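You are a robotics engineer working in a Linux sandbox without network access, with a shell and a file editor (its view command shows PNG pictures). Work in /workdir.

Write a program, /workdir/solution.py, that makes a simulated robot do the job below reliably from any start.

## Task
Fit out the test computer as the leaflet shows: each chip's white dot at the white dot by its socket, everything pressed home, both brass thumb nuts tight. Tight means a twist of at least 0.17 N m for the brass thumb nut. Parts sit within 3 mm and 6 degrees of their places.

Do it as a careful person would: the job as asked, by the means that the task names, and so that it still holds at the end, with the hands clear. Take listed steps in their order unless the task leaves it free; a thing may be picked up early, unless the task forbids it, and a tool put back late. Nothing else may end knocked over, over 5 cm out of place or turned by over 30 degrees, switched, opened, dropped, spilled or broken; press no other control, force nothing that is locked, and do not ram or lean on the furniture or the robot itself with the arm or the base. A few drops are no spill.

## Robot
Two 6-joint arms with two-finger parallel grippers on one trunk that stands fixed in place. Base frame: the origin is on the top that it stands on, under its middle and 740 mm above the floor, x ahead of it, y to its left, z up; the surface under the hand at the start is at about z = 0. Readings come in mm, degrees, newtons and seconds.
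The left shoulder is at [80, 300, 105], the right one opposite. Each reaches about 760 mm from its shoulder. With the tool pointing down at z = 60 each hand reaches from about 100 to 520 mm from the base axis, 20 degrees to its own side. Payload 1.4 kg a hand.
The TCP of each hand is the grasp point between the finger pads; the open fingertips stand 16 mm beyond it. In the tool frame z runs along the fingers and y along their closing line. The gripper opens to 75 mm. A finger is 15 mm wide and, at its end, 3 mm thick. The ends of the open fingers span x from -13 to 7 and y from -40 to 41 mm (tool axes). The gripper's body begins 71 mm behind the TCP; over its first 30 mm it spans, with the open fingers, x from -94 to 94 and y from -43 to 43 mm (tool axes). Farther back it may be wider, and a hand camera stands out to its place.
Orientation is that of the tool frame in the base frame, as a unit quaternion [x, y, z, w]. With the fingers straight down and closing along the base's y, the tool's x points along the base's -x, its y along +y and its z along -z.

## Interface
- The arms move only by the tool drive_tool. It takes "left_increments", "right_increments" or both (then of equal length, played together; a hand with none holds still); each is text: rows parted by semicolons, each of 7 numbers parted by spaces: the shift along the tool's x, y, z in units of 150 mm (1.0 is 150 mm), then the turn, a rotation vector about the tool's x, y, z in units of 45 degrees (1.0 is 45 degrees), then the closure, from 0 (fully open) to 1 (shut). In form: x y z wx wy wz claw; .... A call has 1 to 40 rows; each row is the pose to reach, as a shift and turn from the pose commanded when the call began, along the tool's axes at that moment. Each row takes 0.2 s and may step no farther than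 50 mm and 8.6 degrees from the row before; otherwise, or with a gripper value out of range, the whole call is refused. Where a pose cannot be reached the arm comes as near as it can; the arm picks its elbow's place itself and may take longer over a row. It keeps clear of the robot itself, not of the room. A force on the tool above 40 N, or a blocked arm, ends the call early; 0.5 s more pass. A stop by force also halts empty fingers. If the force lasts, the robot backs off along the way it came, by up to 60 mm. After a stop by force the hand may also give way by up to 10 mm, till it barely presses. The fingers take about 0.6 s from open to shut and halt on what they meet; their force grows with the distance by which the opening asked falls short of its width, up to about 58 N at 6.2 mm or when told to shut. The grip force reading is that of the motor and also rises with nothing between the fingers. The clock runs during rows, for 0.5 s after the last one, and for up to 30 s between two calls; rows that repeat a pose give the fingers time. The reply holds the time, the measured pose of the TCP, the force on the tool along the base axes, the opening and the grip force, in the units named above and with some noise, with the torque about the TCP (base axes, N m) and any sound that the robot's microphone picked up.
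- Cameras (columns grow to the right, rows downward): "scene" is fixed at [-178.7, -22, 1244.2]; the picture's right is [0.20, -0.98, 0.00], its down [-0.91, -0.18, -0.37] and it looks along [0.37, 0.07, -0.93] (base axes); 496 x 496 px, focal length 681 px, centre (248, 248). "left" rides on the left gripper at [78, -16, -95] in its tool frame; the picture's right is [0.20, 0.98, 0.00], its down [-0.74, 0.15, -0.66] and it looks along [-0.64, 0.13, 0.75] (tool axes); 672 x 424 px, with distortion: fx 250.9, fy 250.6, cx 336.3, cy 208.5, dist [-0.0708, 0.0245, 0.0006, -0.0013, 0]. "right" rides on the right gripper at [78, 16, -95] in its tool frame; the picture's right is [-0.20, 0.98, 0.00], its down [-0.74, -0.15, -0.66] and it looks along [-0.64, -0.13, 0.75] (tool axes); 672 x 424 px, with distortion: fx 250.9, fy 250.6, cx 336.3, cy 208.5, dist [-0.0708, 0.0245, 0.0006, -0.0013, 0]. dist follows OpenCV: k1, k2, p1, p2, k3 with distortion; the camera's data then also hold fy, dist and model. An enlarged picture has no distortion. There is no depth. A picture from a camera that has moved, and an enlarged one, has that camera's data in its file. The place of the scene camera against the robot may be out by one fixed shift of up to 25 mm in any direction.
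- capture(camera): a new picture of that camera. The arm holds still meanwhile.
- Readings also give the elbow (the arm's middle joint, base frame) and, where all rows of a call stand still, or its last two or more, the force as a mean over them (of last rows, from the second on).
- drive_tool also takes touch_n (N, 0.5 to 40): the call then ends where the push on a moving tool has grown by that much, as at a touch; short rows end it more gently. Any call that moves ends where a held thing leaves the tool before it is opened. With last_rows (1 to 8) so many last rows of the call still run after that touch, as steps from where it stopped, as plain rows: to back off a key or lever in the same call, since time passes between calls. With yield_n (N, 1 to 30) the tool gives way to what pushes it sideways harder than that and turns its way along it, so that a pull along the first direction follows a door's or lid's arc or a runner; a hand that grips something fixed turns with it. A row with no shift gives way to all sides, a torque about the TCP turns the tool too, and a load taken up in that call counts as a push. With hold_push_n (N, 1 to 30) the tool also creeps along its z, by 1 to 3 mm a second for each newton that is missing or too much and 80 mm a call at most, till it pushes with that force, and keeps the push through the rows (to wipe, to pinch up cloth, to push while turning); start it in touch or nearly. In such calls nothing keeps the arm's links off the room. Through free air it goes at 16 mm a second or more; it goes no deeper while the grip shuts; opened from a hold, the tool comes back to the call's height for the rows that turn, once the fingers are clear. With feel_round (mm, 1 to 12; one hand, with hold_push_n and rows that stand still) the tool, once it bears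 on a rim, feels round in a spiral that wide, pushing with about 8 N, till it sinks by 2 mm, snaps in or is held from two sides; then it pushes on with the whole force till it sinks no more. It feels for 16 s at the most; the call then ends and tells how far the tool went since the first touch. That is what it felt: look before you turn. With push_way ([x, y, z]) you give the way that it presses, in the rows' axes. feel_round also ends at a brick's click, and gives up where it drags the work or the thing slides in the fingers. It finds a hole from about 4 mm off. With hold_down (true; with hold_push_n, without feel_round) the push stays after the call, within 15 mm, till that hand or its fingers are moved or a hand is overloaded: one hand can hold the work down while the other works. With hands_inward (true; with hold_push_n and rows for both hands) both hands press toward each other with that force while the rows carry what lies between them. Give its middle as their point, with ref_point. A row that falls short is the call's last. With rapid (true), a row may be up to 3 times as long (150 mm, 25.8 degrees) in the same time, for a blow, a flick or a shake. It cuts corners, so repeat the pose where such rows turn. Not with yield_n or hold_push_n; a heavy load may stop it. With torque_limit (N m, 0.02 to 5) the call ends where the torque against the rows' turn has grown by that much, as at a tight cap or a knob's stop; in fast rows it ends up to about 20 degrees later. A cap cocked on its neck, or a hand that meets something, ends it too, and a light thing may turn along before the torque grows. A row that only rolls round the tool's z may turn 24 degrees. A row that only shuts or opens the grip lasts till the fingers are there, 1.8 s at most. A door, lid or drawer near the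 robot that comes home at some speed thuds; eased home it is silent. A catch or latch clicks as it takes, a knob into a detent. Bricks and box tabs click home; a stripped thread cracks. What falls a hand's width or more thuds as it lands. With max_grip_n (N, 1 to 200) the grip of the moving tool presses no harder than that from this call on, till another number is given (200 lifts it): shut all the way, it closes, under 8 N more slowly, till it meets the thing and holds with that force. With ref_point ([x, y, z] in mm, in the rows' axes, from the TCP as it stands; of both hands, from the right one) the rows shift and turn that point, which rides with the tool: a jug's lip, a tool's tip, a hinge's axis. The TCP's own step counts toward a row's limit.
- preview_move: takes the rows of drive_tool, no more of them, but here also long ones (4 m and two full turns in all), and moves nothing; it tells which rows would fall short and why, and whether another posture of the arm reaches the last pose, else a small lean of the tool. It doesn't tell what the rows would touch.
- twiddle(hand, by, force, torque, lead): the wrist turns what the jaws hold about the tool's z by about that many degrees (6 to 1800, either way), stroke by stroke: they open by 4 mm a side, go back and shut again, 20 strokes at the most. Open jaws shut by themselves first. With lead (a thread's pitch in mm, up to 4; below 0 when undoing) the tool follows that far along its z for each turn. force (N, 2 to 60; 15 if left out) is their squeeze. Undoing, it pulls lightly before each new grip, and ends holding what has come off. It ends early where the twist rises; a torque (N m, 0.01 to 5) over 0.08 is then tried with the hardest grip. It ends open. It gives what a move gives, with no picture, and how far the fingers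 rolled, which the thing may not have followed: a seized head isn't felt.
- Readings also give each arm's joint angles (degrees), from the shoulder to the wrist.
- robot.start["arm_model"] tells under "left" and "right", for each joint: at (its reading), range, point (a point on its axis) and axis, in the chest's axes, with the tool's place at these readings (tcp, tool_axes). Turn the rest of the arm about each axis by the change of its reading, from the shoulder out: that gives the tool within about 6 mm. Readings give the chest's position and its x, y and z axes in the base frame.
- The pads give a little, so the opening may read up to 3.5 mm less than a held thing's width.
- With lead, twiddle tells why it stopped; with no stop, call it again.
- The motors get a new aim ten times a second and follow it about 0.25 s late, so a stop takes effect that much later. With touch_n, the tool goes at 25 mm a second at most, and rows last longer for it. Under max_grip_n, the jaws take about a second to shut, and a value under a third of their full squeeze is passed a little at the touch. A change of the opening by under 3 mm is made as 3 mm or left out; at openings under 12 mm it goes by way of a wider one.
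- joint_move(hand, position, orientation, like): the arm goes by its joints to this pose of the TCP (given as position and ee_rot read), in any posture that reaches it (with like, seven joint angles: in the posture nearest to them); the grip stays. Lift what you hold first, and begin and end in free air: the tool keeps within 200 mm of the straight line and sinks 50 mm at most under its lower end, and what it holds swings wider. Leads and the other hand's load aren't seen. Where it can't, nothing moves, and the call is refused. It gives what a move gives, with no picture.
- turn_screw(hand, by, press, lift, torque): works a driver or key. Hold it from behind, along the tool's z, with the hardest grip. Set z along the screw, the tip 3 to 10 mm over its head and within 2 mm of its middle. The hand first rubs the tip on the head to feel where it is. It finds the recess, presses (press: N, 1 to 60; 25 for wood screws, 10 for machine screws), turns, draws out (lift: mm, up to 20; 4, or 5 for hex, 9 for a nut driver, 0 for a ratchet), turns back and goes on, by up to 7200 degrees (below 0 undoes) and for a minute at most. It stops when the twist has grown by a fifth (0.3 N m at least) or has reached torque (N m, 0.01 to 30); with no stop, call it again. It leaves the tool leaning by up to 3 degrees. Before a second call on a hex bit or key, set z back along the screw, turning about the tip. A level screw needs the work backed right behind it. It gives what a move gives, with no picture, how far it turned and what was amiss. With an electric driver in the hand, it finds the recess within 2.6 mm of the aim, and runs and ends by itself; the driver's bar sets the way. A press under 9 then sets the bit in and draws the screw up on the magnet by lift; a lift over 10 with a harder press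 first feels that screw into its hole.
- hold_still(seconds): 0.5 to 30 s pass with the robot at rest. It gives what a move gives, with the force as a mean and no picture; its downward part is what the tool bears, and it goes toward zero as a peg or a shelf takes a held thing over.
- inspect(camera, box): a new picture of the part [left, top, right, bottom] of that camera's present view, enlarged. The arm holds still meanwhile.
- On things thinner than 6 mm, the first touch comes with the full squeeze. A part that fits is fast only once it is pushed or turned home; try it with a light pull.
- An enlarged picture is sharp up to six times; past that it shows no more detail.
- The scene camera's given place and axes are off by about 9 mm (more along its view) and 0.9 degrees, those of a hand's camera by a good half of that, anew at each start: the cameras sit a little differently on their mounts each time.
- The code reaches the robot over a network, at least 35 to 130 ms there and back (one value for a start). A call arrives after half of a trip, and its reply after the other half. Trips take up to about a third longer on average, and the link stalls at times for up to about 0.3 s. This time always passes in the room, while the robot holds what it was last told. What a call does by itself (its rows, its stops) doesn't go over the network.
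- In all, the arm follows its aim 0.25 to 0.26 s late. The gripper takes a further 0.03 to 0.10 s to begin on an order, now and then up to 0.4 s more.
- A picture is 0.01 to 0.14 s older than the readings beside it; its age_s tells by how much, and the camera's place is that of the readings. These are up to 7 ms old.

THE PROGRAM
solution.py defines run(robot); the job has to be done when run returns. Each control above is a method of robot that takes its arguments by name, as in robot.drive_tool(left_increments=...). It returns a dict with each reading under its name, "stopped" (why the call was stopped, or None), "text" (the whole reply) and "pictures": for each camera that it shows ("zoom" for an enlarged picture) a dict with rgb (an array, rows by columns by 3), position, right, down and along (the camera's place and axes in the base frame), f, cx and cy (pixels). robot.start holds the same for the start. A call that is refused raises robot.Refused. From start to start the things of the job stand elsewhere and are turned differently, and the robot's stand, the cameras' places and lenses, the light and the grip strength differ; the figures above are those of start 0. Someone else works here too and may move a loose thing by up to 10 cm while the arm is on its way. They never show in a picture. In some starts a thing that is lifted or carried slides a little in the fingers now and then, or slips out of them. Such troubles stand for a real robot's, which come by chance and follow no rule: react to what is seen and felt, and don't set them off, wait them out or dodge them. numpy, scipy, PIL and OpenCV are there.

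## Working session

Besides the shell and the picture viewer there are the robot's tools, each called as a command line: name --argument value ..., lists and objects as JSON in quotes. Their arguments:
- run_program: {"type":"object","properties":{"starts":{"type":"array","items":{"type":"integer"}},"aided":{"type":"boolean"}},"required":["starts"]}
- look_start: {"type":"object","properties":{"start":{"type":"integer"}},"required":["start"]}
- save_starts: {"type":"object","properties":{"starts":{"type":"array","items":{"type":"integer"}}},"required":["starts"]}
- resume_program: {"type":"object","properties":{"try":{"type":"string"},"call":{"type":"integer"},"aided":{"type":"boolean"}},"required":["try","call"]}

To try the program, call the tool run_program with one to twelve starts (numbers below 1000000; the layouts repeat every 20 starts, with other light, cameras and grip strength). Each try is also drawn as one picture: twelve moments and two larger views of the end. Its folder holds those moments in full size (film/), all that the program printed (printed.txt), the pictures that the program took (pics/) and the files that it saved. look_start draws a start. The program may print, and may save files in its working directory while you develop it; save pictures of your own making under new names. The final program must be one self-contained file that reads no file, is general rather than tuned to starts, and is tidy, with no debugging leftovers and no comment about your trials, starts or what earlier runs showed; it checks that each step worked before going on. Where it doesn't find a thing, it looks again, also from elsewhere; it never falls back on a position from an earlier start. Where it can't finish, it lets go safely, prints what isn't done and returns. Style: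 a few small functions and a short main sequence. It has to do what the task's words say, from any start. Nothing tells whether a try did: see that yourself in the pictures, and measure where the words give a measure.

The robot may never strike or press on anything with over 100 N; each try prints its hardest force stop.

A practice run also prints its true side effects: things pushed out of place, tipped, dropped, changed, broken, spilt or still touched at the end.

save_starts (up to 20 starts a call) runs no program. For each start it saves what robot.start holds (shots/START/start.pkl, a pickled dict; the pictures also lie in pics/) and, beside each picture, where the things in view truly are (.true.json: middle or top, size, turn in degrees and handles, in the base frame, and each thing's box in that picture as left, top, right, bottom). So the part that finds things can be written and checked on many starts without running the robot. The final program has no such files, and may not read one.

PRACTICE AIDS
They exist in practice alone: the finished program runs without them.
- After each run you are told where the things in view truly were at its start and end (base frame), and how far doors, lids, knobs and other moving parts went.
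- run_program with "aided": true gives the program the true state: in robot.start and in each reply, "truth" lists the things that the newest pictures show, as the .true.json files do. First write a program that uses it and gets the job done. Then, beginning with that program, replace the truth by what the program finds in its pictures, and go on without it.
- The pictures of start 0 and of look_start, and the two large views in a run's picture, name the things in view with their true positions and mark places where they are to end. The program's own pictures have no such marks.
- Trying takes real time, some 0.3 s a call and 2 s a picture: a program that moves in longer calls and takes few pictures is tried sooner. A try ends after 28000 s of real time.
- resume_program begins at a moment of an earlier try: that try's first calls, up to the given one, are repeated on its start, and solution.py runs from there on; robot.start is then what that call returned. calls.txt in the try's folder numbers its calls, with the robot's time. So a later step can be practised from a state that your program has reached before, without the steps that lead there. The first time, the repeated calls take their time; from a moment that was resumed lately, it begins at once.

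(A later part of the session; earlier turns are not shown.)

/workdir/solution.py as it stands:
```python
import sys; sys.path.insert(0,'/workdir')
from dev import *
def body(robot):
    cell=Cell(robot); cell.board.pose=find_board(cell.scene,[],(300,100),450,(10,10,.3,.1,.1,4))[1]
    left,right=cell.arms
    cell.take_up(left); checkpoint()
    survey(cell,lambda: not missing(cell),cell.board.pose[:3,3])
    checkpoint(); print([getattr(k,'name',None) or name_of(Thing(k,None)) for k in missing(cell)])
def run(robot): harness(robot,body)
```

```bash
cd /workdir; ls; wc -l src/*.py core.py dev.py chk.py solution.py; cat src/a_geom.py src/b_models.py
```

```text
FY.pkl
__pycache__
ba.py
ba_board.py
ba_finger.py
boards.pkl
cal6.pkl
chk.py
core.py
dev.py
kin.py
lab.py
mont.py
montage.py
o1.py
pics
runs
shots
solution.py
src
start0
t1.py
t10.py
t11.py
t12.py
t13.py
t14.py
t15.py
t16.py
t17.py
t18.py
t19.py
t2.py
t20.py
t21.py
t22.py
t23.py
t24.py
t25.py
t26.py
t27.py
t28.py
t29.py
t3.py
t4.py
t5.py
t6.py
t7.py
t8.py
t9.py
truths.py
v
x_views.py
  118 src/a_geom.py
  137 src/b_models.py
  238 src/c_vision.py
  165 src/d_arm.py
   99 src/e_plan.py
  158 src/f_cell.py
  212 src/g_survey.py
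  184 src/h_handle.py
   32 core.py
  152 dev.py
   25 chk.py
    9 solution.py
 1529 total
"""Fits out the test computer: chips, fuses, heat sink, memory, cards, clamp bar and thumb nuts.

Every thing is a small set of coloured convex solids. Poses are found by laying the edges of these
solids over a picture; the same fits calibrate the arms and steer each part into its seat.
Lengths are in mm; poses are 4 x 4 matrices in the base frame, with the table top at z = 0.
"""
import contextlib
import functools
import itertools
from collections import Counter
from dataclasses import dataclass

import cv2
import numpy as np
from numpy.linalg import inv, norm
from scipy.optimize import least_squares
from scipy.spatial import ConvexHull
from scipy.spatial.transform import Rotation


# ---------------------------------------------------------------- poses

def pose(at=(0, 0, 0), turn=(0, 0, 0)):
    """The pose with this origin, turned by this rotation vector (degrees)."""
    matrix = np.eye(4)
    matrix[:3, :3] = cv2.Rodrigues(np.radians(np.array(turn, float)))[0]
    matrix[:3, 3] = at
    return matrix


def flat(x, y, z=0.0, yaw=0.0):
    return pose((x, y, z), (0, 0, yaw))


def turn_of(matrix):
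    return Rotation.from_matrix(matrix[:3, :3]).as_rotvec(degrees=True)


def heading(vector):
    return np.degrees(np.arctan2(vector[1], vector[0]))


def carry(matrix, points):
    return np.asarray(points, float) @ matrix[:3, :3].T + matrix[:3, 3]


def between(a, b, share):
    step = inv(a) @ b
    return a @ pose(share * step[:3, 3], share * turn_of(step))


def raised(matrix, height):
    return flat(0, 0, height) @ matrix


def gap(a, b):
    """Shift and turn from pose a to pose b, along the base axes."""
    return np.r_[b[:3, 3] - a[:3, 3], turn_of(b @ inv(a))]


def nudged(matrix, step):
    """The pose shifted and turned about its own origin, along the base axes."""
    moved = pose(turn=step[3:]) @ matrix
    moved[:3, 3] = matrix[:3, 3] + step[:3]
    return moved


# ---------------------------------------------------------------- shapes

def box(x, y, low, high, length, width, paint):
    return np.array([(x + i * length / 2, y + j * width / 2, z)
                     for i in (-1, 1) for j in (-1, 1) for z in (low, high)]), paint


def drum(x, y, low, high, across, paint, sides=16):
    angles = np.arange(sides) * 2 * np.pi / sides
    return np.array([(x + across / 2 * np.cos(a), y + across / 2 * np.sin(a), z)
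                     for a in angles for z in (low, high)]), paint


class Shape:
    """Convex solids, held as their planes and as points along their edges."""

    def __init__(self, solids, spacing=1.0):
        self.corners = [corners for corners, _ in solids]
        self.paints = np.array([paint for _, paint in solids], float)
        self.bounds = np.array([(c.min(0), c.max(0)) for c in self.corners])
        self.planes, samples = [], []
        for index, corners in enumerate(self.corners):
            hull = ConvexHull(corners)
            self.planes.append(np.unique(hull.equations.round(5), axis=0))
            for facet, side in np.argwhere(hull.neighbors > np.arange(len(hull.neighbors))[:, None]):
                one, other = hull.equations[[facet, hull.neighbors[facet, side]]]
                if one[:3] @ other[:3] < 0.9999:
                    a, b = corners[np.delete(hull.simplices[facet], side)]
                    count = int(norm(b - a) / spacing + 0.6)
                    samples += [np.r_[a + (b - a) * (k + 0.5) / count, (b - a) / norm(b - a), one, other, index]
                                for k in range(count)]
        samples = np.random.default_rng(0).permutation(samples)
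        self.points, self.tangents, self.faces = samples[:, :3], samples[:, 3:6], samples[:, 6:14].reshape(-1, 2, 4)
        self.owner = samples[:, 14].astype(int)


def skin(solids, spacing):
    """Points all over these solids, about that far apart."""
    points = []
    for corners, _ in solids:
        for a, b, c in corners[ConvexHull(corners).simplices]:
            count = int(2 * max(norm(b - a), norm(c - a), norm(c - b)) / spacing) + 1
            points += [a + ((b - a) * i + (c - a) * j) / count for i in range(count + 1) for j in range(count + 1 - i)]
    points = np.array(points)
    return points[np.unique(np.rint(points / spacing), axis=0, return_index=True)[1]]


@dataclass(eq=False)
class Thing:
    shape: Shape
    pose: np.ndarray


# A paint is red, green, blue and shine. Shiny faces may look light or dark; vague ones give no edges.
TABLE, GREEN, BLACK, WHITE = (200, 190, 160, 0), (45, 125, 80, 0), (50, 50, 52, 0), (230, 228, 220, 0)
GREY, SLATE, MAUVE, PLUM = (165, 168, 172, 0), (85, 92, 105, 0), (108, 102, 106, 0), (108, 68, 96, 0)
RED, YELLOW, BLUE, VIOLET = (180, 50, 45, 0), (205, 165, 45, 0), (54, 78, 145, 0), (145, 60, 165, 0)
BRASS, STEEL, VAGUE = (170, 125, 40, 1), (170, 170, 168, 1), (np.nan, np.nan, np.nan, 0)

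PCB = 13.6
SOCKETS = [(-88, -38, 53), (-16, -38, 53), (46, -38, 38), (97, -38, 38), (-92, -78, 33)]
BOARD = Shape(
    [box(0, 0, 12, PCB, 246, 202, GREEN), box(0, 0, 0, 8, 254, 210, SLATE)]
    + [box(x, y, PCB, 18.7, length, 19.4, BLACK) for x, y, length in SOCKETS]
    + [drum(x - length / 2 - 3.8, y, PCB, PCB + 0.1, 5.2, WHITE) for x, y, length in SOCKETS]
    + [box(x, -76, PCB, 23, 22, 8, BLACK) for x in (-26, 16)]
    + [box(68, 14 + 24 * k, PCB, 21.5, 92.3, 7.6, WHITE) for k in range(4)]
    + [box(-55, 20 + 26 * k, PCB, 25.4, 78, 9, BLACK) for k in range(3)]
    + [box(-8, 20 + 26 * k, PCB, PCB + 0.1, 10, 8, colour) for k, colour in enumerate((BLUE, YELLOW, RED))]
    + [box(x, y, PCB, 16, 19, 6, BLACK) for x, y in
       ((-100, -12), (-18, -14), (14, -14), (52, -14), (92, -14), (56, -66), (56, -80))]
    + [drum(x, y, PCB, 25, 8, BLUE) for x, y in ((88, -68), (102, -68), (95, -82))]
    + [drum(-55, y, PCB, 86, 10, (120, 115, 35, 1), 6) for y in (-3, 95)]
    + [drum(-55, y, 86, 101, 5.8, STEEL) for y in (-3, 95)], 1.2)

WALL, LEAFLET, NEIGHBOUR = -420, 203, 385
ROOM = Shape([box(WALL - 200, 0, -1, 900, 400, 1600, WHITE), box(NEIGHBOUR + 300, 30, 0, 55, 600, 400, WHITE)]
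             + [box(0, LEAFLET + 200 + 10 * k, 0, 19 * (k + 1), 440, 400, WHITE) for k in range(15)], 100)
STANDS = Shape([drum(0, 0, 0, 90, 96, BLACK), drum(0, 0, 0, 900, 56, BLACK)] + [box(58, y, 0, 3, 72, 200, BLACK) for y in (-300, 300)]
               + [drum(60, y, 0, 140, 84, BLACK) for y in (-300, 300)], 100)

# Cuts through a finger, from its tip up: z, front and back x, inner y, outer y at the front and at the back.
FINGER_CUTS = [(16, 7, -5.1, 0, 2.9, 2.3), (-10.6, 6.8, -28.4, 0.8, 7.7, 2.3),
               (-49.9, 6.8, -63.9, 3.3, 24, 24), (-60, 5.1, -97, 4.7, 24.1, 24.1)]


def finger(side):
    cuts = [[(front, side * inner, z), (back, side * inner, z), (front, side * thick, z), (back, side * thin, z)]
            for z, front, back, inner, thick, thin in FINGER_CUTS]
    return [(np.array(low + high), BLACK) for low, high in zip(cuts, cuts[1:])]


PALM = [box(-42, 0, -100, -66, 106, 92, VAGUE)]
WRIST = [drum(-44, 0, -170, -100, 60, BLACK, 8), box(40, 0, -126, -112, 110, 44, BLACK), box(86, 0, -127, -94, 32, 56, BLACK)]
FINGERS = {side: Shape(finger(side)) for side in (-1, 1)}
PALM_SHAPE = Shape([box(-42, 0, -100, -57, 112, 140, VAGUE)], 20)
CLUTTER = Shape([box(0, -60, 0, 28, 800, 520, GREY), box(255, 30, 0, 78, 210, 260, GREY)], 100)

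TRAY = Shape([box(0, 4, 0, 6, 123, 201, GREY)] + [box(0, -71 + 45 * k, 6, 14, 120, 12.4, BLACK) for k in range(3)]
             + [box(x, 63, 6, 13, 22, 7, GREY) for x in (-28, 28)], 1.5)
RACK = Shape([box(0, 0, 0, 6, 124, 223, GREY)] + [box(0, -95 + 28 * k, 6, 15, 96, 8, GREY) for k in range(4)]
             + [box(0, 25 + 34 * k, 6, 21, 108, 10, GREY) for k in range(3)], 1.5)


@dataclass(eq=False)
class Kind:
    """A kind of part, standing on z = 0; it is gripped across y."""
    name: str
    solids: list
    bite: float             # height of the fingertips when it is gripped
    depth: float = 0.0      # how far it sinks into its seat
    offsets: tuple = (0,)   # where along x it may be gripped
    turns: tuple = (0,)     # the ways round it may go

    def __post_init__(self):
        self.shape, self.skin = Shape(self.solids, 0.7), skin(self.solids, 2.5)
        self.height = self.shape.bounds[:, 1, 2].max()
        gripped = self.shape.bounds[self.shape.bounds[:, 1, 2] > self.bite, :, 1]
        self.width, self.middle = np.ptp(gripped), (gripped.min() + gripped.max()) / 2


def chip(name, length, top, paint, *marks):
    solids = [box(0, 0, 2.5, top, length, 13.7, paint), drum(3.4 - length / 2, 0, top, top + 0.05, 5.2, WHITE), *marks]
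    pins = [box(0, y, 0, 6, length - 1.5, 1, VAGUE) for y in (-7.4, 7.4)]
    return Kind(name, solids + pins, 3.8, 2.5, (0, -length / 5, length / 5))


def card(name, paint):
    chips = [box(x, -2.1, z - 4.4, z + 4.4, length, 2.6, VAGUE)
             for x, z, length in ((-26, 39, 34), (21, 39, 19), (-30, 23, 19), (-2, 23, 19), (28, 23, 24))]
    solids = [box(0, 0, 7.2, 68, 100, 1.6, paint), box(0, 0, 0, 7.2, 68, 1.6, VAGUE)]
    return Kind(name, solids + chips, 50, 7.2, (0, -15, 15, -30, 30))


def rounded(length, width, radius, height, paint):
    corners = [drum(i * (length / 2 - radius), j * (width / 2 - radius), 0, height, 2 * radius, paint)[0] for i in (-1, 1) for j in (-1, 1)]
    return np.concatenate(corners), paint


PROCESSOR, VIDEO = chip("processor", 50.6, 7.6, BLACK), chip("video chip", 50.6, 7.6, PLUM)
ROM = chip("ROM", 35.3, 7.6, MAUVE, drum(-4.1, 0, 7.6, 7.65, 7.5, (165, 180, 190, 0)))
CLOCK = chip("clock chip", 30.2, 12.6, BLUE)
CHIPS = PROCESSOR, VIDEO, ROM, CLOCK
FUSE = Kind("fuse", [box(0, 0, 6.4, 16.7, 4.1, 18, VIOLET), box(0, 0, 16.7, 18.7, 5.1, 19.1, VIOLET)]
            + [box(0, y, 0, 6.4, 0.7, 5.4, STEEL) for y in (-4.9, 4.9)], 15, 6.4, turns=(0, 180))
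FUSE_HEAD = flat(0, 0, 17.7)
LIE = pose((0, 0, 2.55), (0, -87.2, 0)) @ inv(FUSE_HEAD)
LYING_FUSE = Kind("fuse", [(carry(LIE, corners), paint) for corners, paint in FUSE.solids], 0.3)
SINK = Kind("heat sink", [box(0, 0, 3.7, 4.9, 53.7, 19, STEEL), box(0, 0, 0, 3.7, 53.8, 19.1, VAGUE)]
            + [box(0, 3.52 * (k - 2.5), 4.9, 12.9, 53.7, 1.4, STEEL) for k in range(6)], 3, 1.6, (0, -10, 10), (0, 180))
MEMORY = Kind("memory module", [box(0, 0, 5.2, 24.5, 89, 1.3, GREEN), box(0, 0, 0, 5.2, 74, 1.3, VAGUE)]
              + [box(10.64 * (k - 3.5), -1.9, 9.4, 22.4, 7.5, 2.5, BLACK) for k in range(8)], 11, 5.2, (0, -15, 15))
CARDS = card("red card", RED), card("yellow card", YELLOW), card("blue card", BLUE)
BAR = Kind("clamp bar", [rounded(118, 18, 4, 7.8, BLACK)] + [drum(x, 0, 7.8, 7.85, 7, (90, 85, 70, 1)) for x in (-49, 49)],
           1.5, 15, (0, -15, 15), (0, 180))
NUT = Kind("thumb nut", [drum(0, 0, 4.7, 13, 22, BRASS, 24), drum(0, 0, 0, 4.7, 11.4, BRASS), drum(0, 0, 13, 13.05, 6.4, (60, 45, 20, 1))],
           4.5, 7, turns=tuple(range(0, 360, 20)))

# What goes where on the board, in the leaflet's order.
SEATS = ([(kind, flat(x, y, 16.2)) for kind, (x, y, _) in zip((PROCESSOR, VIDEO, ROM, ROM, CLOCK), SOCKETS)]
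         + [(FUSE, flat(x, -76, 16.6, 90)) for x in (-26, 16)] + [(SINK, flat(-16, -38, 22.3))]
         + [(MEMORY, flat(68, 14 + 24 * k, 16.3)) for k in (3, 2, 1, 0)]
         + [(kind, flat(-55, 72 - 26 * k, 18.2)) for k, kind in enumerate(CARDS)]
         + [(BAR, flat(-55, 46, 86.4, 90))] + [(NUT, flat(-55, y, 94.2)) for y in (95, -3)])

# Where parts may stand in the holders.
STRIPS = [flat(x, -71 + 45 * k, 11.5, turn) for k in range(3) for x in (-36, -12, 12, 36) for turn in (0, 180)]
MEMORY_SLOTS = [pose((0, -95 + 28 * k, 7.5), (2, 0, 0)) for k in range(4)]
CARD_SLOTS = [pose((0, 25 + 34 * k, 7.5), (1.5, 0, 0)) for k in range(3)]
STOCK = {TRAY: list(itertools.product(CHIPS, STRIPS)),
         RACK: [*itertools.product([MEMORY], MEMORY_SLOTS), *itertools.product(CARDS, CARD_SLOTS)]}
PLAY = {TRAY: (5, 0.5, 0.1, 0.2, 0.2, 1), RACK: (0.7, 0.3, 0.1, 1, 0.1, 0.3)}
COVER = {TRAY: Shape([box(x, y, 14, 19, length, 16, VAGUE) for x, y, length in ((-40, -71, 36), (33, -71, 50), (-34, -26, 36), (34, -26, 30), (-8, 19, 50))], 20),
         RACK: Shape([(carry(slot, kind.shape.corners[0]), VAGUE) for kind, slot in STOCK[RACK]], 20)}


@dataclass(eq=False)
class Part:
    kind: Kind
    pose: np.ndarray
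    holder: Thing = None
    seen_from: np.ndarray = None    # the camera's place, as long as it has been seen from there only
    in_hand: np.ndarray = None
    seated: bool = False

    @property
    def shape(self):
        return self.kind.shape
```

```bash
cd /workdir; cat src/c_vision.py src/d_arm.py
```

```text
# ---------------------------------------------------------------- seeing

DARK = 20.0


class Picture:
    """A picture without distortion, with the pose of its camera (x right, y down, z along the view)."""

    def __init__(self, data, tint=1.0):
        self.rgb, self.f = data["rgb"], data["f"]
        self.centre = np.array([data["cx"], data["cy"]]) - 0.5
        self.size = np.array(self.rgb.shape[1::-1])
        self.pose = pose(data["position"])
        self.pose[:3, :3] = Rotation.from_matrix(np.array([data["right"], data["down"], data["along"]]).T).as_matrix()
        self.given = self.pose
        self.log = np.log(cv2.GaussianBlur((self.rgb / tint).astype(np.float32), (0, 0), 0.8) + DARK)

    def pixels(self, points):
        local = carry(inv(self.pose), points)
        return self.f * local[..., :2] / np.maximum(local[..., 2:], 1) + self.centre

    def rays(self, pixels):
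        return np.c_[(pixels - self.centre) / self.f, np.ones(len(pixels))] @ self.pose[:3, :3].T

    def holds(self, pixels, margin=3):
        return np.all((pixels > margin) & (pixels < self.size - margin), axis=-1)

    def sample(self, pixels):
        return cv2.remap(self.log, pixels.astype(np.float32), None, cv2.INTER_LINEAR, borderMode=cv2.BORDER_REPLICATE)

    def frame(self, points):
        """A box of the picture's own proportions round these points, which shows up to 4.5 pixels a millimetre."""
        pixels = np.clip(self.pixels(points), 0, self.size)
        least = max(self.f / norm(np.mean(points, 0) - self.pose[:3, 3]) / 4.5, 1 / 6)
        span = self.size * min(max(*(np.ptp(pixels, axis=0) + 16) / self.size, least), 1)
        corner = np.clip((pixels.min(0) + pixels.max(0) - span) / 2, 0, self.size - span)
        return [int(value) for value in (*corner, *(corner + span))]


def cast(picture, pixels, things):
    """Depth, expected colour and shine, and number of the thing that shows at each pixel (-1 for the table)."""
    rays, eye = picture.rays(pixels), picture.pose[:3, 3]
    depth, paint, seen = np.full(len(rays), 1e4), np.tile(np.array(TABLE, float), (len(rays), 1)), np.full(len(rays), -1)
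    for number, thing in enumerate(things):
        shape, local, origin = thing.shape, rays @ thing.pose[:3, :3], carry(inv(thing.pose), eye)
        middles, radii = shape.bounds.mean(1) - origin, norm(np.ptp(shape.bounds, axis=1), axis=1) / 2
        near = (middles @ local.T) ** 2 >= np.outer((middles ** 2).sum(1) - radii ** 2, (local ** 2).sum(1))
        for index in np.flatnonzero(near.any(1)):
            rows, planes = np.flatnonzero(near[index]), shape.planes[index]
            slope = local[rows] @ planes[:, :3].T + 1e-12
            reach = -(planes[:, :3] @ origin + planes[:, 3]) / slope
            enter = np.where(slope < 0, reach, -np.inf)
            first, face = enter.max(1), enter.argmax(1)
            hit = (first > 0) & (first < np.where(slope > 0, reach, np.inf).min(1)) & (first < depth[rows])
            depth[rows[hit]], seen[rows[hit]], paint[rows[hit]] = first[hit], number, shape.paints[index]
            paint[rows[hit], :3] *= 0.55 + 0.45 * np.clip(planes[face[hit], :3] @ thing.pose[2, :3], 0, 1)[:, None]
    return depth, paint, seen


@dataclass
class Edges:
    """Edge points that ought to show: place, direction, the log colours on their two sides, whether they shine,
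    and their worth, which is greater where few others run the same way."""
    points: np.ndarray
    tangents: np.ndarray
    before: np.ndarray
    after: np.ndarray
    shiny: np.ndarray
    source: np.ndarray
    worth: np.ndarray


def across(picture, points, tangents):
    pixels = picture.pixels(points)
    along = picture.pixels(points + 0.1 * tangents) - pixels
    return pixels, along[:, ::-1] * [1, -1] / (norm(along, axis=1, keepdims=True) + 1e-9)


def visible_edges(picture, things, others, most=500):
    points, tangents, source = [], [], []
    for number, thing in enumerate(things):
        shape, eye = thing.shape, carry(inv(thing.pose), picture.pose[:3, 3])
        placed = carry(thing.pose, shape.points)
        rows = np.flatnonzero(((shape.faces @ np.r_[eye, 1]).max(1) > 0) & picture.holds(picture.pixels(placed), 6))
        points.append(placed[rows])
        tangents.append(shape.tangents[rows] @ thing.pose[:3, :3].T)
        source.append(np.c_[np.full(len(rows), number), rows])
    keep = slice(None, None, sum(map(len, points)) // (3 * most) + 1)
    points, tangents, source = (np.concatenate(part)[keep] for part in (points, tangents, source))
    pixels, normals = across(picture, points, tangents)
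    depth, paint, _ = cast(picture, np.concatenate([pixels + k * normals for k in (-2.5, -0.3, 0.3, 2.5)]), things + others)
    depth, colour, shiny = depth.reshape(4, -1), np.log(paint[:, :3] + DARK).reshape(4, -1, 3), paint[:, 3].reshape(4, -1).any(0)
    own = carry(inv(picture.pose), points)[:, 2]
    clean = (norm(colour[0] - colour[1], axis=1) < 0.25) & (norm(colour[2] - colour[3], axis=1) < 0.25)
    stands_out = norm(colour[2] - colour[1], axis=1) > np.where(shiny, 0.1, 0.4)
    shown = (depth[1:3].min(0) > own * (1 - 2 / picture.f) - 0.3) & clean & stands_out
    worth = ((normals[shown] @ normals[shown].T) ** 8).sum(1) ** -0.5
    return Edges(points[shown], tangents[shown], colour[1, shown], colour[2, shown], shiny[shown], source[shown],
                 worth * len(worth) / max(worth.sum(), 1e-9))


def hue(log_colour):
    return log_colour - log_colour.mean(-1, keepdims=True)


def edge_evidence(picture, edges, points, tangents, reach):
    """For each edge point: how well each step across it, out to reach pixels, looks like that edge."""
    pixels, normals = across(picture, points, tangents)
    strip = picture.sample(pixels[:, None] + normals[:, None] * np.arange(-reach - 3, reach + 4)[:, None])
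    step = (edges.after - edges.before).astype(np.float32)
    size, plain, hues = norm(step, axis=1, keepdims=True), np.exp(strip), hue(strip)
    slope, jump = (np.where(edges.shiny[:, None], norm(change, axis=2), np.einsum("nsc,nc->ns", change, step / size))
                   for change in (plain[:, 3:-1] - plain[:, 1:-3], strip[:, 5:-1] - strip[:, 1:-5]))
    wrong = (((hues[:, :-6] - hue(edges.before)[:, None]) ** 2).sum(2) + ((hues[:, 6:] - hue(edges.after)[:, None]) ** 2).sum(2))
    left, middle, right = slope[:, :-2], slope[:, 1:-1], slope[:, 2:]
    peak = (middle > left) & (middle >= right) & (middle > 0)
    offset = np.arange(-reach, reach + 1) + (left - right) / np.minimum(2 * (left - 2 * middle + right), -1e-6)
    strength = np.clip(jump / np.clip(0.5 * size, 0.25, 0.5), 0, 1) ** 2 * np.exp(-wrong / 0.3) * peak
    return pixels, normals, np.where(peak, offset, 0), strength


def best_shift(picture, edges, reach):
    """The shift in the picture, within reach pixels, at which the most edges are met."""
    _, normals, _, strength = edge_evidence(picture, edges, edges.points, edges.tangents, int(1.5 * reach) + 2)
    strength = cv2.dilate(strength.astype(np.float32), np.ones((1, 3 + 2 * (reach // 12)), np.uint8))
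    steps = np.linspace(-reach, reach, min(2 * reach + 1, 25))
    shifts = np.array(list(itertools.product(steps, steps)))
    columns = np.rint(normals @ shifts.T).astype(int) + strength.shape[1] // 2
    votes = edges.worth @ np.take_along_axis(strength, columns, 1) * (1 - 0.1 * norm(shifts, axis=1) / reach)
    return shifts[votes.argmax()]


@dataclass
class Fit:
    """A motion, the share of the edges that are then met, their number, and the motion's inverse covariance."""
    motion: np.ndarray
    score: float = 0.0
    count: int = 0
    weight: np.ndarray = None


def refine(picture, things, others, doubt, frame, step):
    """One descent of fit, from this step on."""
    prior, reach = np.diag(1 / doubt ** 2), 40
    for stage, span in enumerate((40, 12, 16, 10, 7, 5, 4, 3, 3, 2, 2)):
        if stage and span > reach:
            continue
        motion = frame @ pose(step[:3], step[3:]) @ inv(frame)
        if stage in (0, 1, 7):
            edges, base = visible_edges(picture, [Thing(t.shape, motion @ t.pose) for t in things], others), inv(motion)
            if len(edges.points) < 12:
                return Fit(np.eye(4))
        points, tangents = carry(motion @ base, edges.points), edges.tangents @ (motion @ base)[:3, :3].T
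        normals, local = across(picture, points, tangents)[1], carry(inv(picture.pose), points)
        pull = np.c_[normals, -(normals * local[:, :2]).sum(1) / local[:, 2]] * picture.f / local[:, 2:]
        pull = pull @ picture.pose[:3, :3].T @ frame[:3, :3]
        slopes = np.c_[pull, np.radians(np.cross(carry(inv(frame), points) - step[:3], pull))]
        if stage == 0:
            reach = int(np.clip(2.5 * np.percentile(norm(slopes * doubt, axis=1), 80), 4, 40))
        if stage < 2:
            span = min(span, reach)
            offset, strength = normals @ best_shift(picture, edges, span), np.ones(len(points))
        else:
            _, _, offset, strength = edge_evidence(picture, edges, points, tangents, span)
            choice = (strength * np.exp(-0.5 * (offset / (0.7 * span)) ** 2)).argmax(1)[:, None]
            offset, strength = (np.take_along_axis(a, choice, 1)[:, 0] for a in (offset, strength))
        change = np.zeros(6)
        for _ in range(4):
            miss = offset - slopes @ change
            trust = edges.worth * strength / (1 + (miss / (0.3 * span)) ** 2) ** (1 if span > 3 else 2) * min(1, 60 / len(miss)) / (0.25 * span) ** 2
            weight = slopes.T @ (slopes * trust[:, None])
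            change = np.linalg.solve(weight + prior, slopes.T @ (offset * trust) - prior @ step)
        step = step + change
    score = np.mean(edges.worth * (strength > 0.2) * (abs(miss) < 1.4)) - 0.002 * step @ prior @ step
    return Fit(frame @ pose(step[:3], step[3:]) @ inv(frame), score, len(miss), weight)


def fit(picture, things, others, doubt, frame=None, tries=1, enough=0.75):
    """The motion that lays things, as one body, over the picture; others may hide them or show behind them.

    doubt holds how far they may be off, in mm and degrees along the axes of frame (the first one's pose).
    """
    frame, doubt, best = things[0].pose if frame is None else frame, np.array(doubt, float), Fit(np.eye(4))
    for kick in np.random.default_rng(0).normal(size=(tries, 6)) * (np.arange(tries) > 0)[:, None]:
        best = max(best, refine(picture, things, others, doubt, frame, kick * doubt), key=lambda found: found.score)
        if best.score > enough:
            break
    return best


def likeness(log_colours, paint, spread=0.25):
    """From 0 to 1: how well these colours can be that paint, in light or shade."""
    difference = log_colours - np.log(np.array(paint[:3], np.float32) + DARK)
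    return np.exp(-0.5 * ((hue(difference) ** 2).sum(-1) / spread ** 2 + (difference.mean(-1) / (0.7 + paint[3])) ** 2))


def right_colour(picture, part, others):
    """Whether the top of a part's body shows, and looks more like its own paint than like that of a similar part."""
    low, high = part.shape.bounds[0]
    spots = low + (high - low) * np.random.default_rng(0).uniform((0.1, 0.1, 0.7), (0.9, 0.9, 1), (150, 3))
    pixels = picture.pixels(carry(part.pose, spots))
    shown = (cast(picture, pixels, [part] + others)[2] == 0) & picture.holds(pixels)
    if shown.mean() < 0.6:
        return False
    similar = [part.kind] + [kind for family in (CHIPS, CARDS) if part.kind in family for kind in family]
    paints = np.log(np.array([kind.shape.paints[0, :3] for kind in similar]) + DARK)
    misses = norm(hue(np.median(picture.sample(pixels[None, shown])[0], axis=0) - paints), axis=1)
    return misses[0] < misses.min() + 0.04


def spot(picture, shape, around, span, step, turn=90):
    """Likely places of a shape, best first, within span and turn of a pose: where a patch of the size
    and colour of its first solid stands out from what lies on its four sides."""
    (low, high), grid = shape.bounds[0], np.arange(-span, span, step)
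    size = np.rint((high - low)[:2] / step / 2).astype(int) * 2 + 1
    rim = max(size.min() // 8 * 2 + 1, 3)
    lattice = np.stack([*np.meshgrid(grid, grid), np.full((len(grid),) * 2, min(high[2] + 5, shape.bounds[..., 2].max()))], -1)
    pixels = picture.pixels(carry(around, lattice))
    colours = picture.sample(pixels)
    like = likeness(colours, shape.paints[0])
    like = np.where(picture.holds(pixels, 1), like / (like + 3 * likeness(colours, TABLE, 0.07) + 0.3), 0.3).astype(np.float32)
    yaws, scores = np.arange(-turn, turn, np.clip(240 / size.max(), 4, 20)), []
    for yaw in yaws:
        swivel = cv2.getRotationMatrix2D((span / step,) * 2, yaw, 1)
        turned, sides = cv2.warpAffine(like, swivel, like.shape), []
        for axis, patch in ((1, (rim, size[1])), (0, (size[0], rim))):
            beside, reach = cv2.blur(turned, patch), (size[1 - axis] + rim) // 2 + 1
            sides += [np.roll(beside, k, axis) for k in (-reach, reach)]
        score = cv2.blur(turned, size) - 0.3 * np.max(sides, 0) - 0.7 * np.mean(sides, 0)
        scores.append(cv2.warpAffine(score, swivel, like.shape, flags=cv2.WARP_INVERSE_MAP | cv2.INTER_LINEAR))
    best = np.max(scores, 0)
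    while best.max() > 0:
        peak = np.unravel_index(best.argmax(), best.shape)
        yaw = yaws[np.argmax([score[peak] for score in scores])]
        yield best[peak], around @ flat(*lattice[peak][:2], 0, yaw) @ flat(*-(low + high)[:2] / 2)
        best[norm(lattice - lattice[peak], axis=2) < 0.7 * step * np.sqrt(size.prod())] = 0


# ---------------------------------------------------------------- the arms

class Trouble(Exception):
    """A step did not work."""


SHOULDER, UPPER_ARM, FOREARM, ELBOW_BEND, WRIST_DROP, HAND = (20, 105), 264.0, 252.3, 13.72, 73.9, (44.05, 0, 166.1)
JOINTS = [0, 1, 3, 4, 5, 6]
OPENING = 75.0
FRICTION = np.array([0.17, 0.3, 0.15, 0.15, 0.3, 0.2])
STIFFNESS = np.array([85, 85, 85, 10, 10, 10]) * 1e3


class Arm:
    """An arm with its hand camera. Poses that go in and out are true ones, as far as it is calibrated."""

    def __init__(self, robot, side):
        self.robot, self.side = robot, side
        model = robot.start["arm_model"][side]
        self.foot = complex(*model["point"][0][:2])
        self.limits = np.array(model["range"])[JOINTS]
        self.offsets, self.camera_error, self.calibrated = np.zeros(6), np.eye(4), False
        self.opening, self.held, self.lag, self.tint, self.drift = OPENING, None, np.zeros(6), 1.0, np.eye(4)
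        self.read(robot.start)
        self.told = self.forward(self.joints)
        self.lens = Picture(robot.start["pictures"][side])
        self.nominal_mount = inv(self.told) @ self.lens.pose

    def links(self, joints):
        """Elbow, wrist, centre of the hand's joints and the motor beside it, for each set of joint angles."""
        swing, upper, fore, pitch = np.radians(np.moveaxis(joints, -1, 0)[:4])
        spans = [UPPER_ARM * np.exp(1j * upper), FOREARM * np.exp(1j * (upper + fore - np.radians(ELBOW_BEND))),
                 WRIST_DROP * np.exp(1j * (upper + fore + pitch)), -45j * np.exp(1j * (upper + fore + pitch))]
        plane = SHOULDER[1] + 1j * SHOULDER[0] + np.cumsum(spans, 0)
        ground = self.foot + plane.imag * np.exp(-1j * swing)
        return np.stack([ground.real, ground.imag, plane.real], -1)

    def forward(self, joints):
        q = np.reshape(joints, (-1, 6))
        turn = (Rotation.from_euler("ZY", np.c_[-q[:, 0], q[:, 1:4].sum(1)], degrees=True)
                * Rotation.from_euler("XZ", np.c_[90 - q[:, 4], -q[:, 5]], degrees=True))
        tools = np.tile(np.eye(4), (len(q), 1, 1))
        tools[:, :3, :3], tools[:, :3, 3] = turn.as_matrix(), self.links(q)[2] + turn.apply(HAND)
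        return tools.reshape(np.shape(joints)[:-1] + (4, 4))

    def inverse(self, tools):
        """Joint angles for each tool pose; NaN where it is too far away."""
        t = np.reshape(tools, (-1, 4, 4))
        centre = t[:, :3, 3] - t[:, :3, :3] @ HAND
        ground = centre[:, 0] + 1j * centre[:, 1] - self.foot
        turn = Rotation.from_rotvec(np.outer(-np.angle(ground), (0, 0, 1))) * Rotation.from_matrix(t[:, :3, :3])
        pitch, yaw, roll = turn.as_euler("YXZ").T
        pitch %= 2 * np.pi
        span = centre[:, 2] - SHOULDER[1] + 1j * (abs(ground) - SHOULDER[0]) - WRIST_DROP * np.exp(1j * pitch)
        with np.errstate(invalid="ignore"):
            bend = np.arccos((abs(span) ** 2 - UPPER_ARM ** 2 - FOREARM ** 2) / (2 * UPPER_ARM * FOREARM))
            upper = np.angle(span / (UPPER_ARM + FOREARM * np.exp(1j * bend)))
        q = np.degrees([-np.angle(ground), upper, bend, pitch - upper - bend, -yaw, -roll]).T
        return (q + (0, 0, ELBOW_BEND, -ELBOW_BEND, 90, 0)).reshape(np.shape(tools)[:-2] + (6,))

    def slack(self, joints):
        """Degrees left to the nearest limit, for true joint angles."""
        read = joints - self.offsets
        left = np.minimum(read - self.limits[:, 0], self.limits[:, 1] - read).min(-1)
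        return np.nan_to_num(np.minimum(left, joints[..., 2] - 2 * ELBOW_BEND), nan=-90)

    @property
    def tool(self):
        return self.drift @ self.forward(self.joints + self.offsets)

    def aim(self, tool):
        """What the motors read when the tool truly has this pose, near the present one."""
        return self.inverse(inv(self.drift) @ tool) - self.offsets

    @property
    def mount(self):
        return self.nominal_mount @ self.camera_error

    def read(self, reply):
        tool = pose(reply[f"{self.side}_position"], Rotation.from_quat(reply[f"{self.side}_ee_rot"]).as_rotvec(degrees=True))
        self.joints, self.width = self.inverse(tool), reply[f"{self.side}_grip_width"]
        self.force, self.reply = np.array(reply[f"{self.side}_force"]), reply

    def drive(self, path, **options):
        """Plays a path of joint angles, as the motors read them. Tells whether it ran to its end."""
        tools = self.forward(np.array(path))
        for first in range(0, len(tools), 40):
            steps = inv(self.told) @ tools[first:first + 40]
            rows = [np.r_[step[:3, 3] / 150, turn_of(step) / 45, 1 - self.opening / OPENING] for step in steps]
            text = ";".join(" ".join(f"{value:.5f}" for value in row) for row in rows)
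            self.read(self.robot.drive_tool(**{f"{self.side}_increments": text}, **options))
            self.told = self.told @ steps[-1]
            if self.reply["stopped"] or "out of reach" in self.reply["text"]:
                self.told = self.forward(self.joints)
                return False
        return True

    def sweep(self, stops, stride=35.0):
        """Rows that go by the joints from the present command through these stops, with a pause at each."""
        path = [self.inverse(self.told)]
        for stop in stops:
            for count in itertools.count(1):
                rows = np.linspace(path[-1], stop, count + 1)
                tools = self.forward(rows)
                turns = Rotation.from_matrix((inv(tools[:-1]) @ tools[1:])[:, :3, :3]).magnitude()
                if norm(np.diff(tools[:, :3, 3], axis=0), axis=1).max() < stride and np.degrees(turns.max()) < 7.5:
                    break
            path += [*rows[1:], stop]
        return path[1:]

    def slide(self, shift, stride=4.0, **options):
        """Moves the command in a straight line by this shift."""
        count = int(norm(shift) / stride) + 1
        line = [pose(np.multiply(shift, k / count)) @ self.told for k in [*range(1, count + 1), count]]
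        return self.drive(self.inverse(line), **options)

    def follow(self, tools, **options):
        """Goes through these poses, which lie near the present one and near each other."""
        stops = self.aim(np.array(tools)) + self.lag
        return self.drive(self.sweep(stops[:1], 4) + [*stops[1:], stops[-1]], **options)

    def strain(self, force, point):
        """By how much each joint has to be told beyond its place to exert this force at this point of the tool."""
        places = self.forward(self.joints + self.offsets + np.r_[np.zeros((1, 6)), 1e-3 * np.eye(6)]) @ np.r_[point, 1]
        return np.degrees(np.degrees((places[1:, :3] - places[0, :3]) / 1e-3) @ force / STIFFNESS)

    def grip(self, opening, force=200):
        self.opening = float(np.clip(opening, 0, OPENING))
        self.drive([self.inverse(self.told)] * 6, max_grip_n=force)

    def settle(self, tool, points=((0, 0, 16),), within=0.6, tries=5, rise=4):
        """Comes down onto a pose, again and again till these points of the tool are within so much of their places.

        Each joint always arrives from the same side, so that its friction can be made up for."""
        goal = self.aim(tool)
        lifted = self.aim(raised(tool, rise)) - goal
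        side = np.where(abs(lifted) > 0.05, np.sign(lifted), 1)
        run_up = side * np.maximum(abs(lifted), 2 * FRICTION + 0.2)
        for attempt in range(tries):
            aim = goal + self.lag - side * FRICTION
            if not self.drive(self.sweep([aim + run_up]) + [aim + run_up * share for share in (0.6, 0.3, 0.1, 0, 0)]):
                raise Trouble("the hand met something")
            self.lag = np.clip(self.lag + 0.6 * (goal - self.joints), -1.5, 1.5)
            miss = carry(self.tool, points) - carry(tool, points)
            if norm(miss * (1, 1, 0.6), axis=1).max() < within * (1 + 0.1 * attempt):
                return

    def look(self, points):
        """An enlarged picture of these points."""
        self.lens.pose = self.tool @ self.mount
        return self.true_view(self.robot.inspect(camera=self.side, box=self.lens.frame(points))["pictures"]["zoom"])

    def true_view(self, data):
        picture = Picture(data, self.tint)
        picture.pose = self.tool @ inv(self.forward(self.joints)) @ picture.given @ self.camera_error
        return picture

    def fingers(self, tool):
        return [Thing(FINGERS[side], tool @ flat(0, side * max(0.495 * self.width - 0.08, 0))) for side in (-1, 1)]

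    def hand(self, picture):
        tool = picture.pose @ inv(self.mount)
        return self.fingers(tool) + [Thing(PALM_SHAPE, tool)]
```

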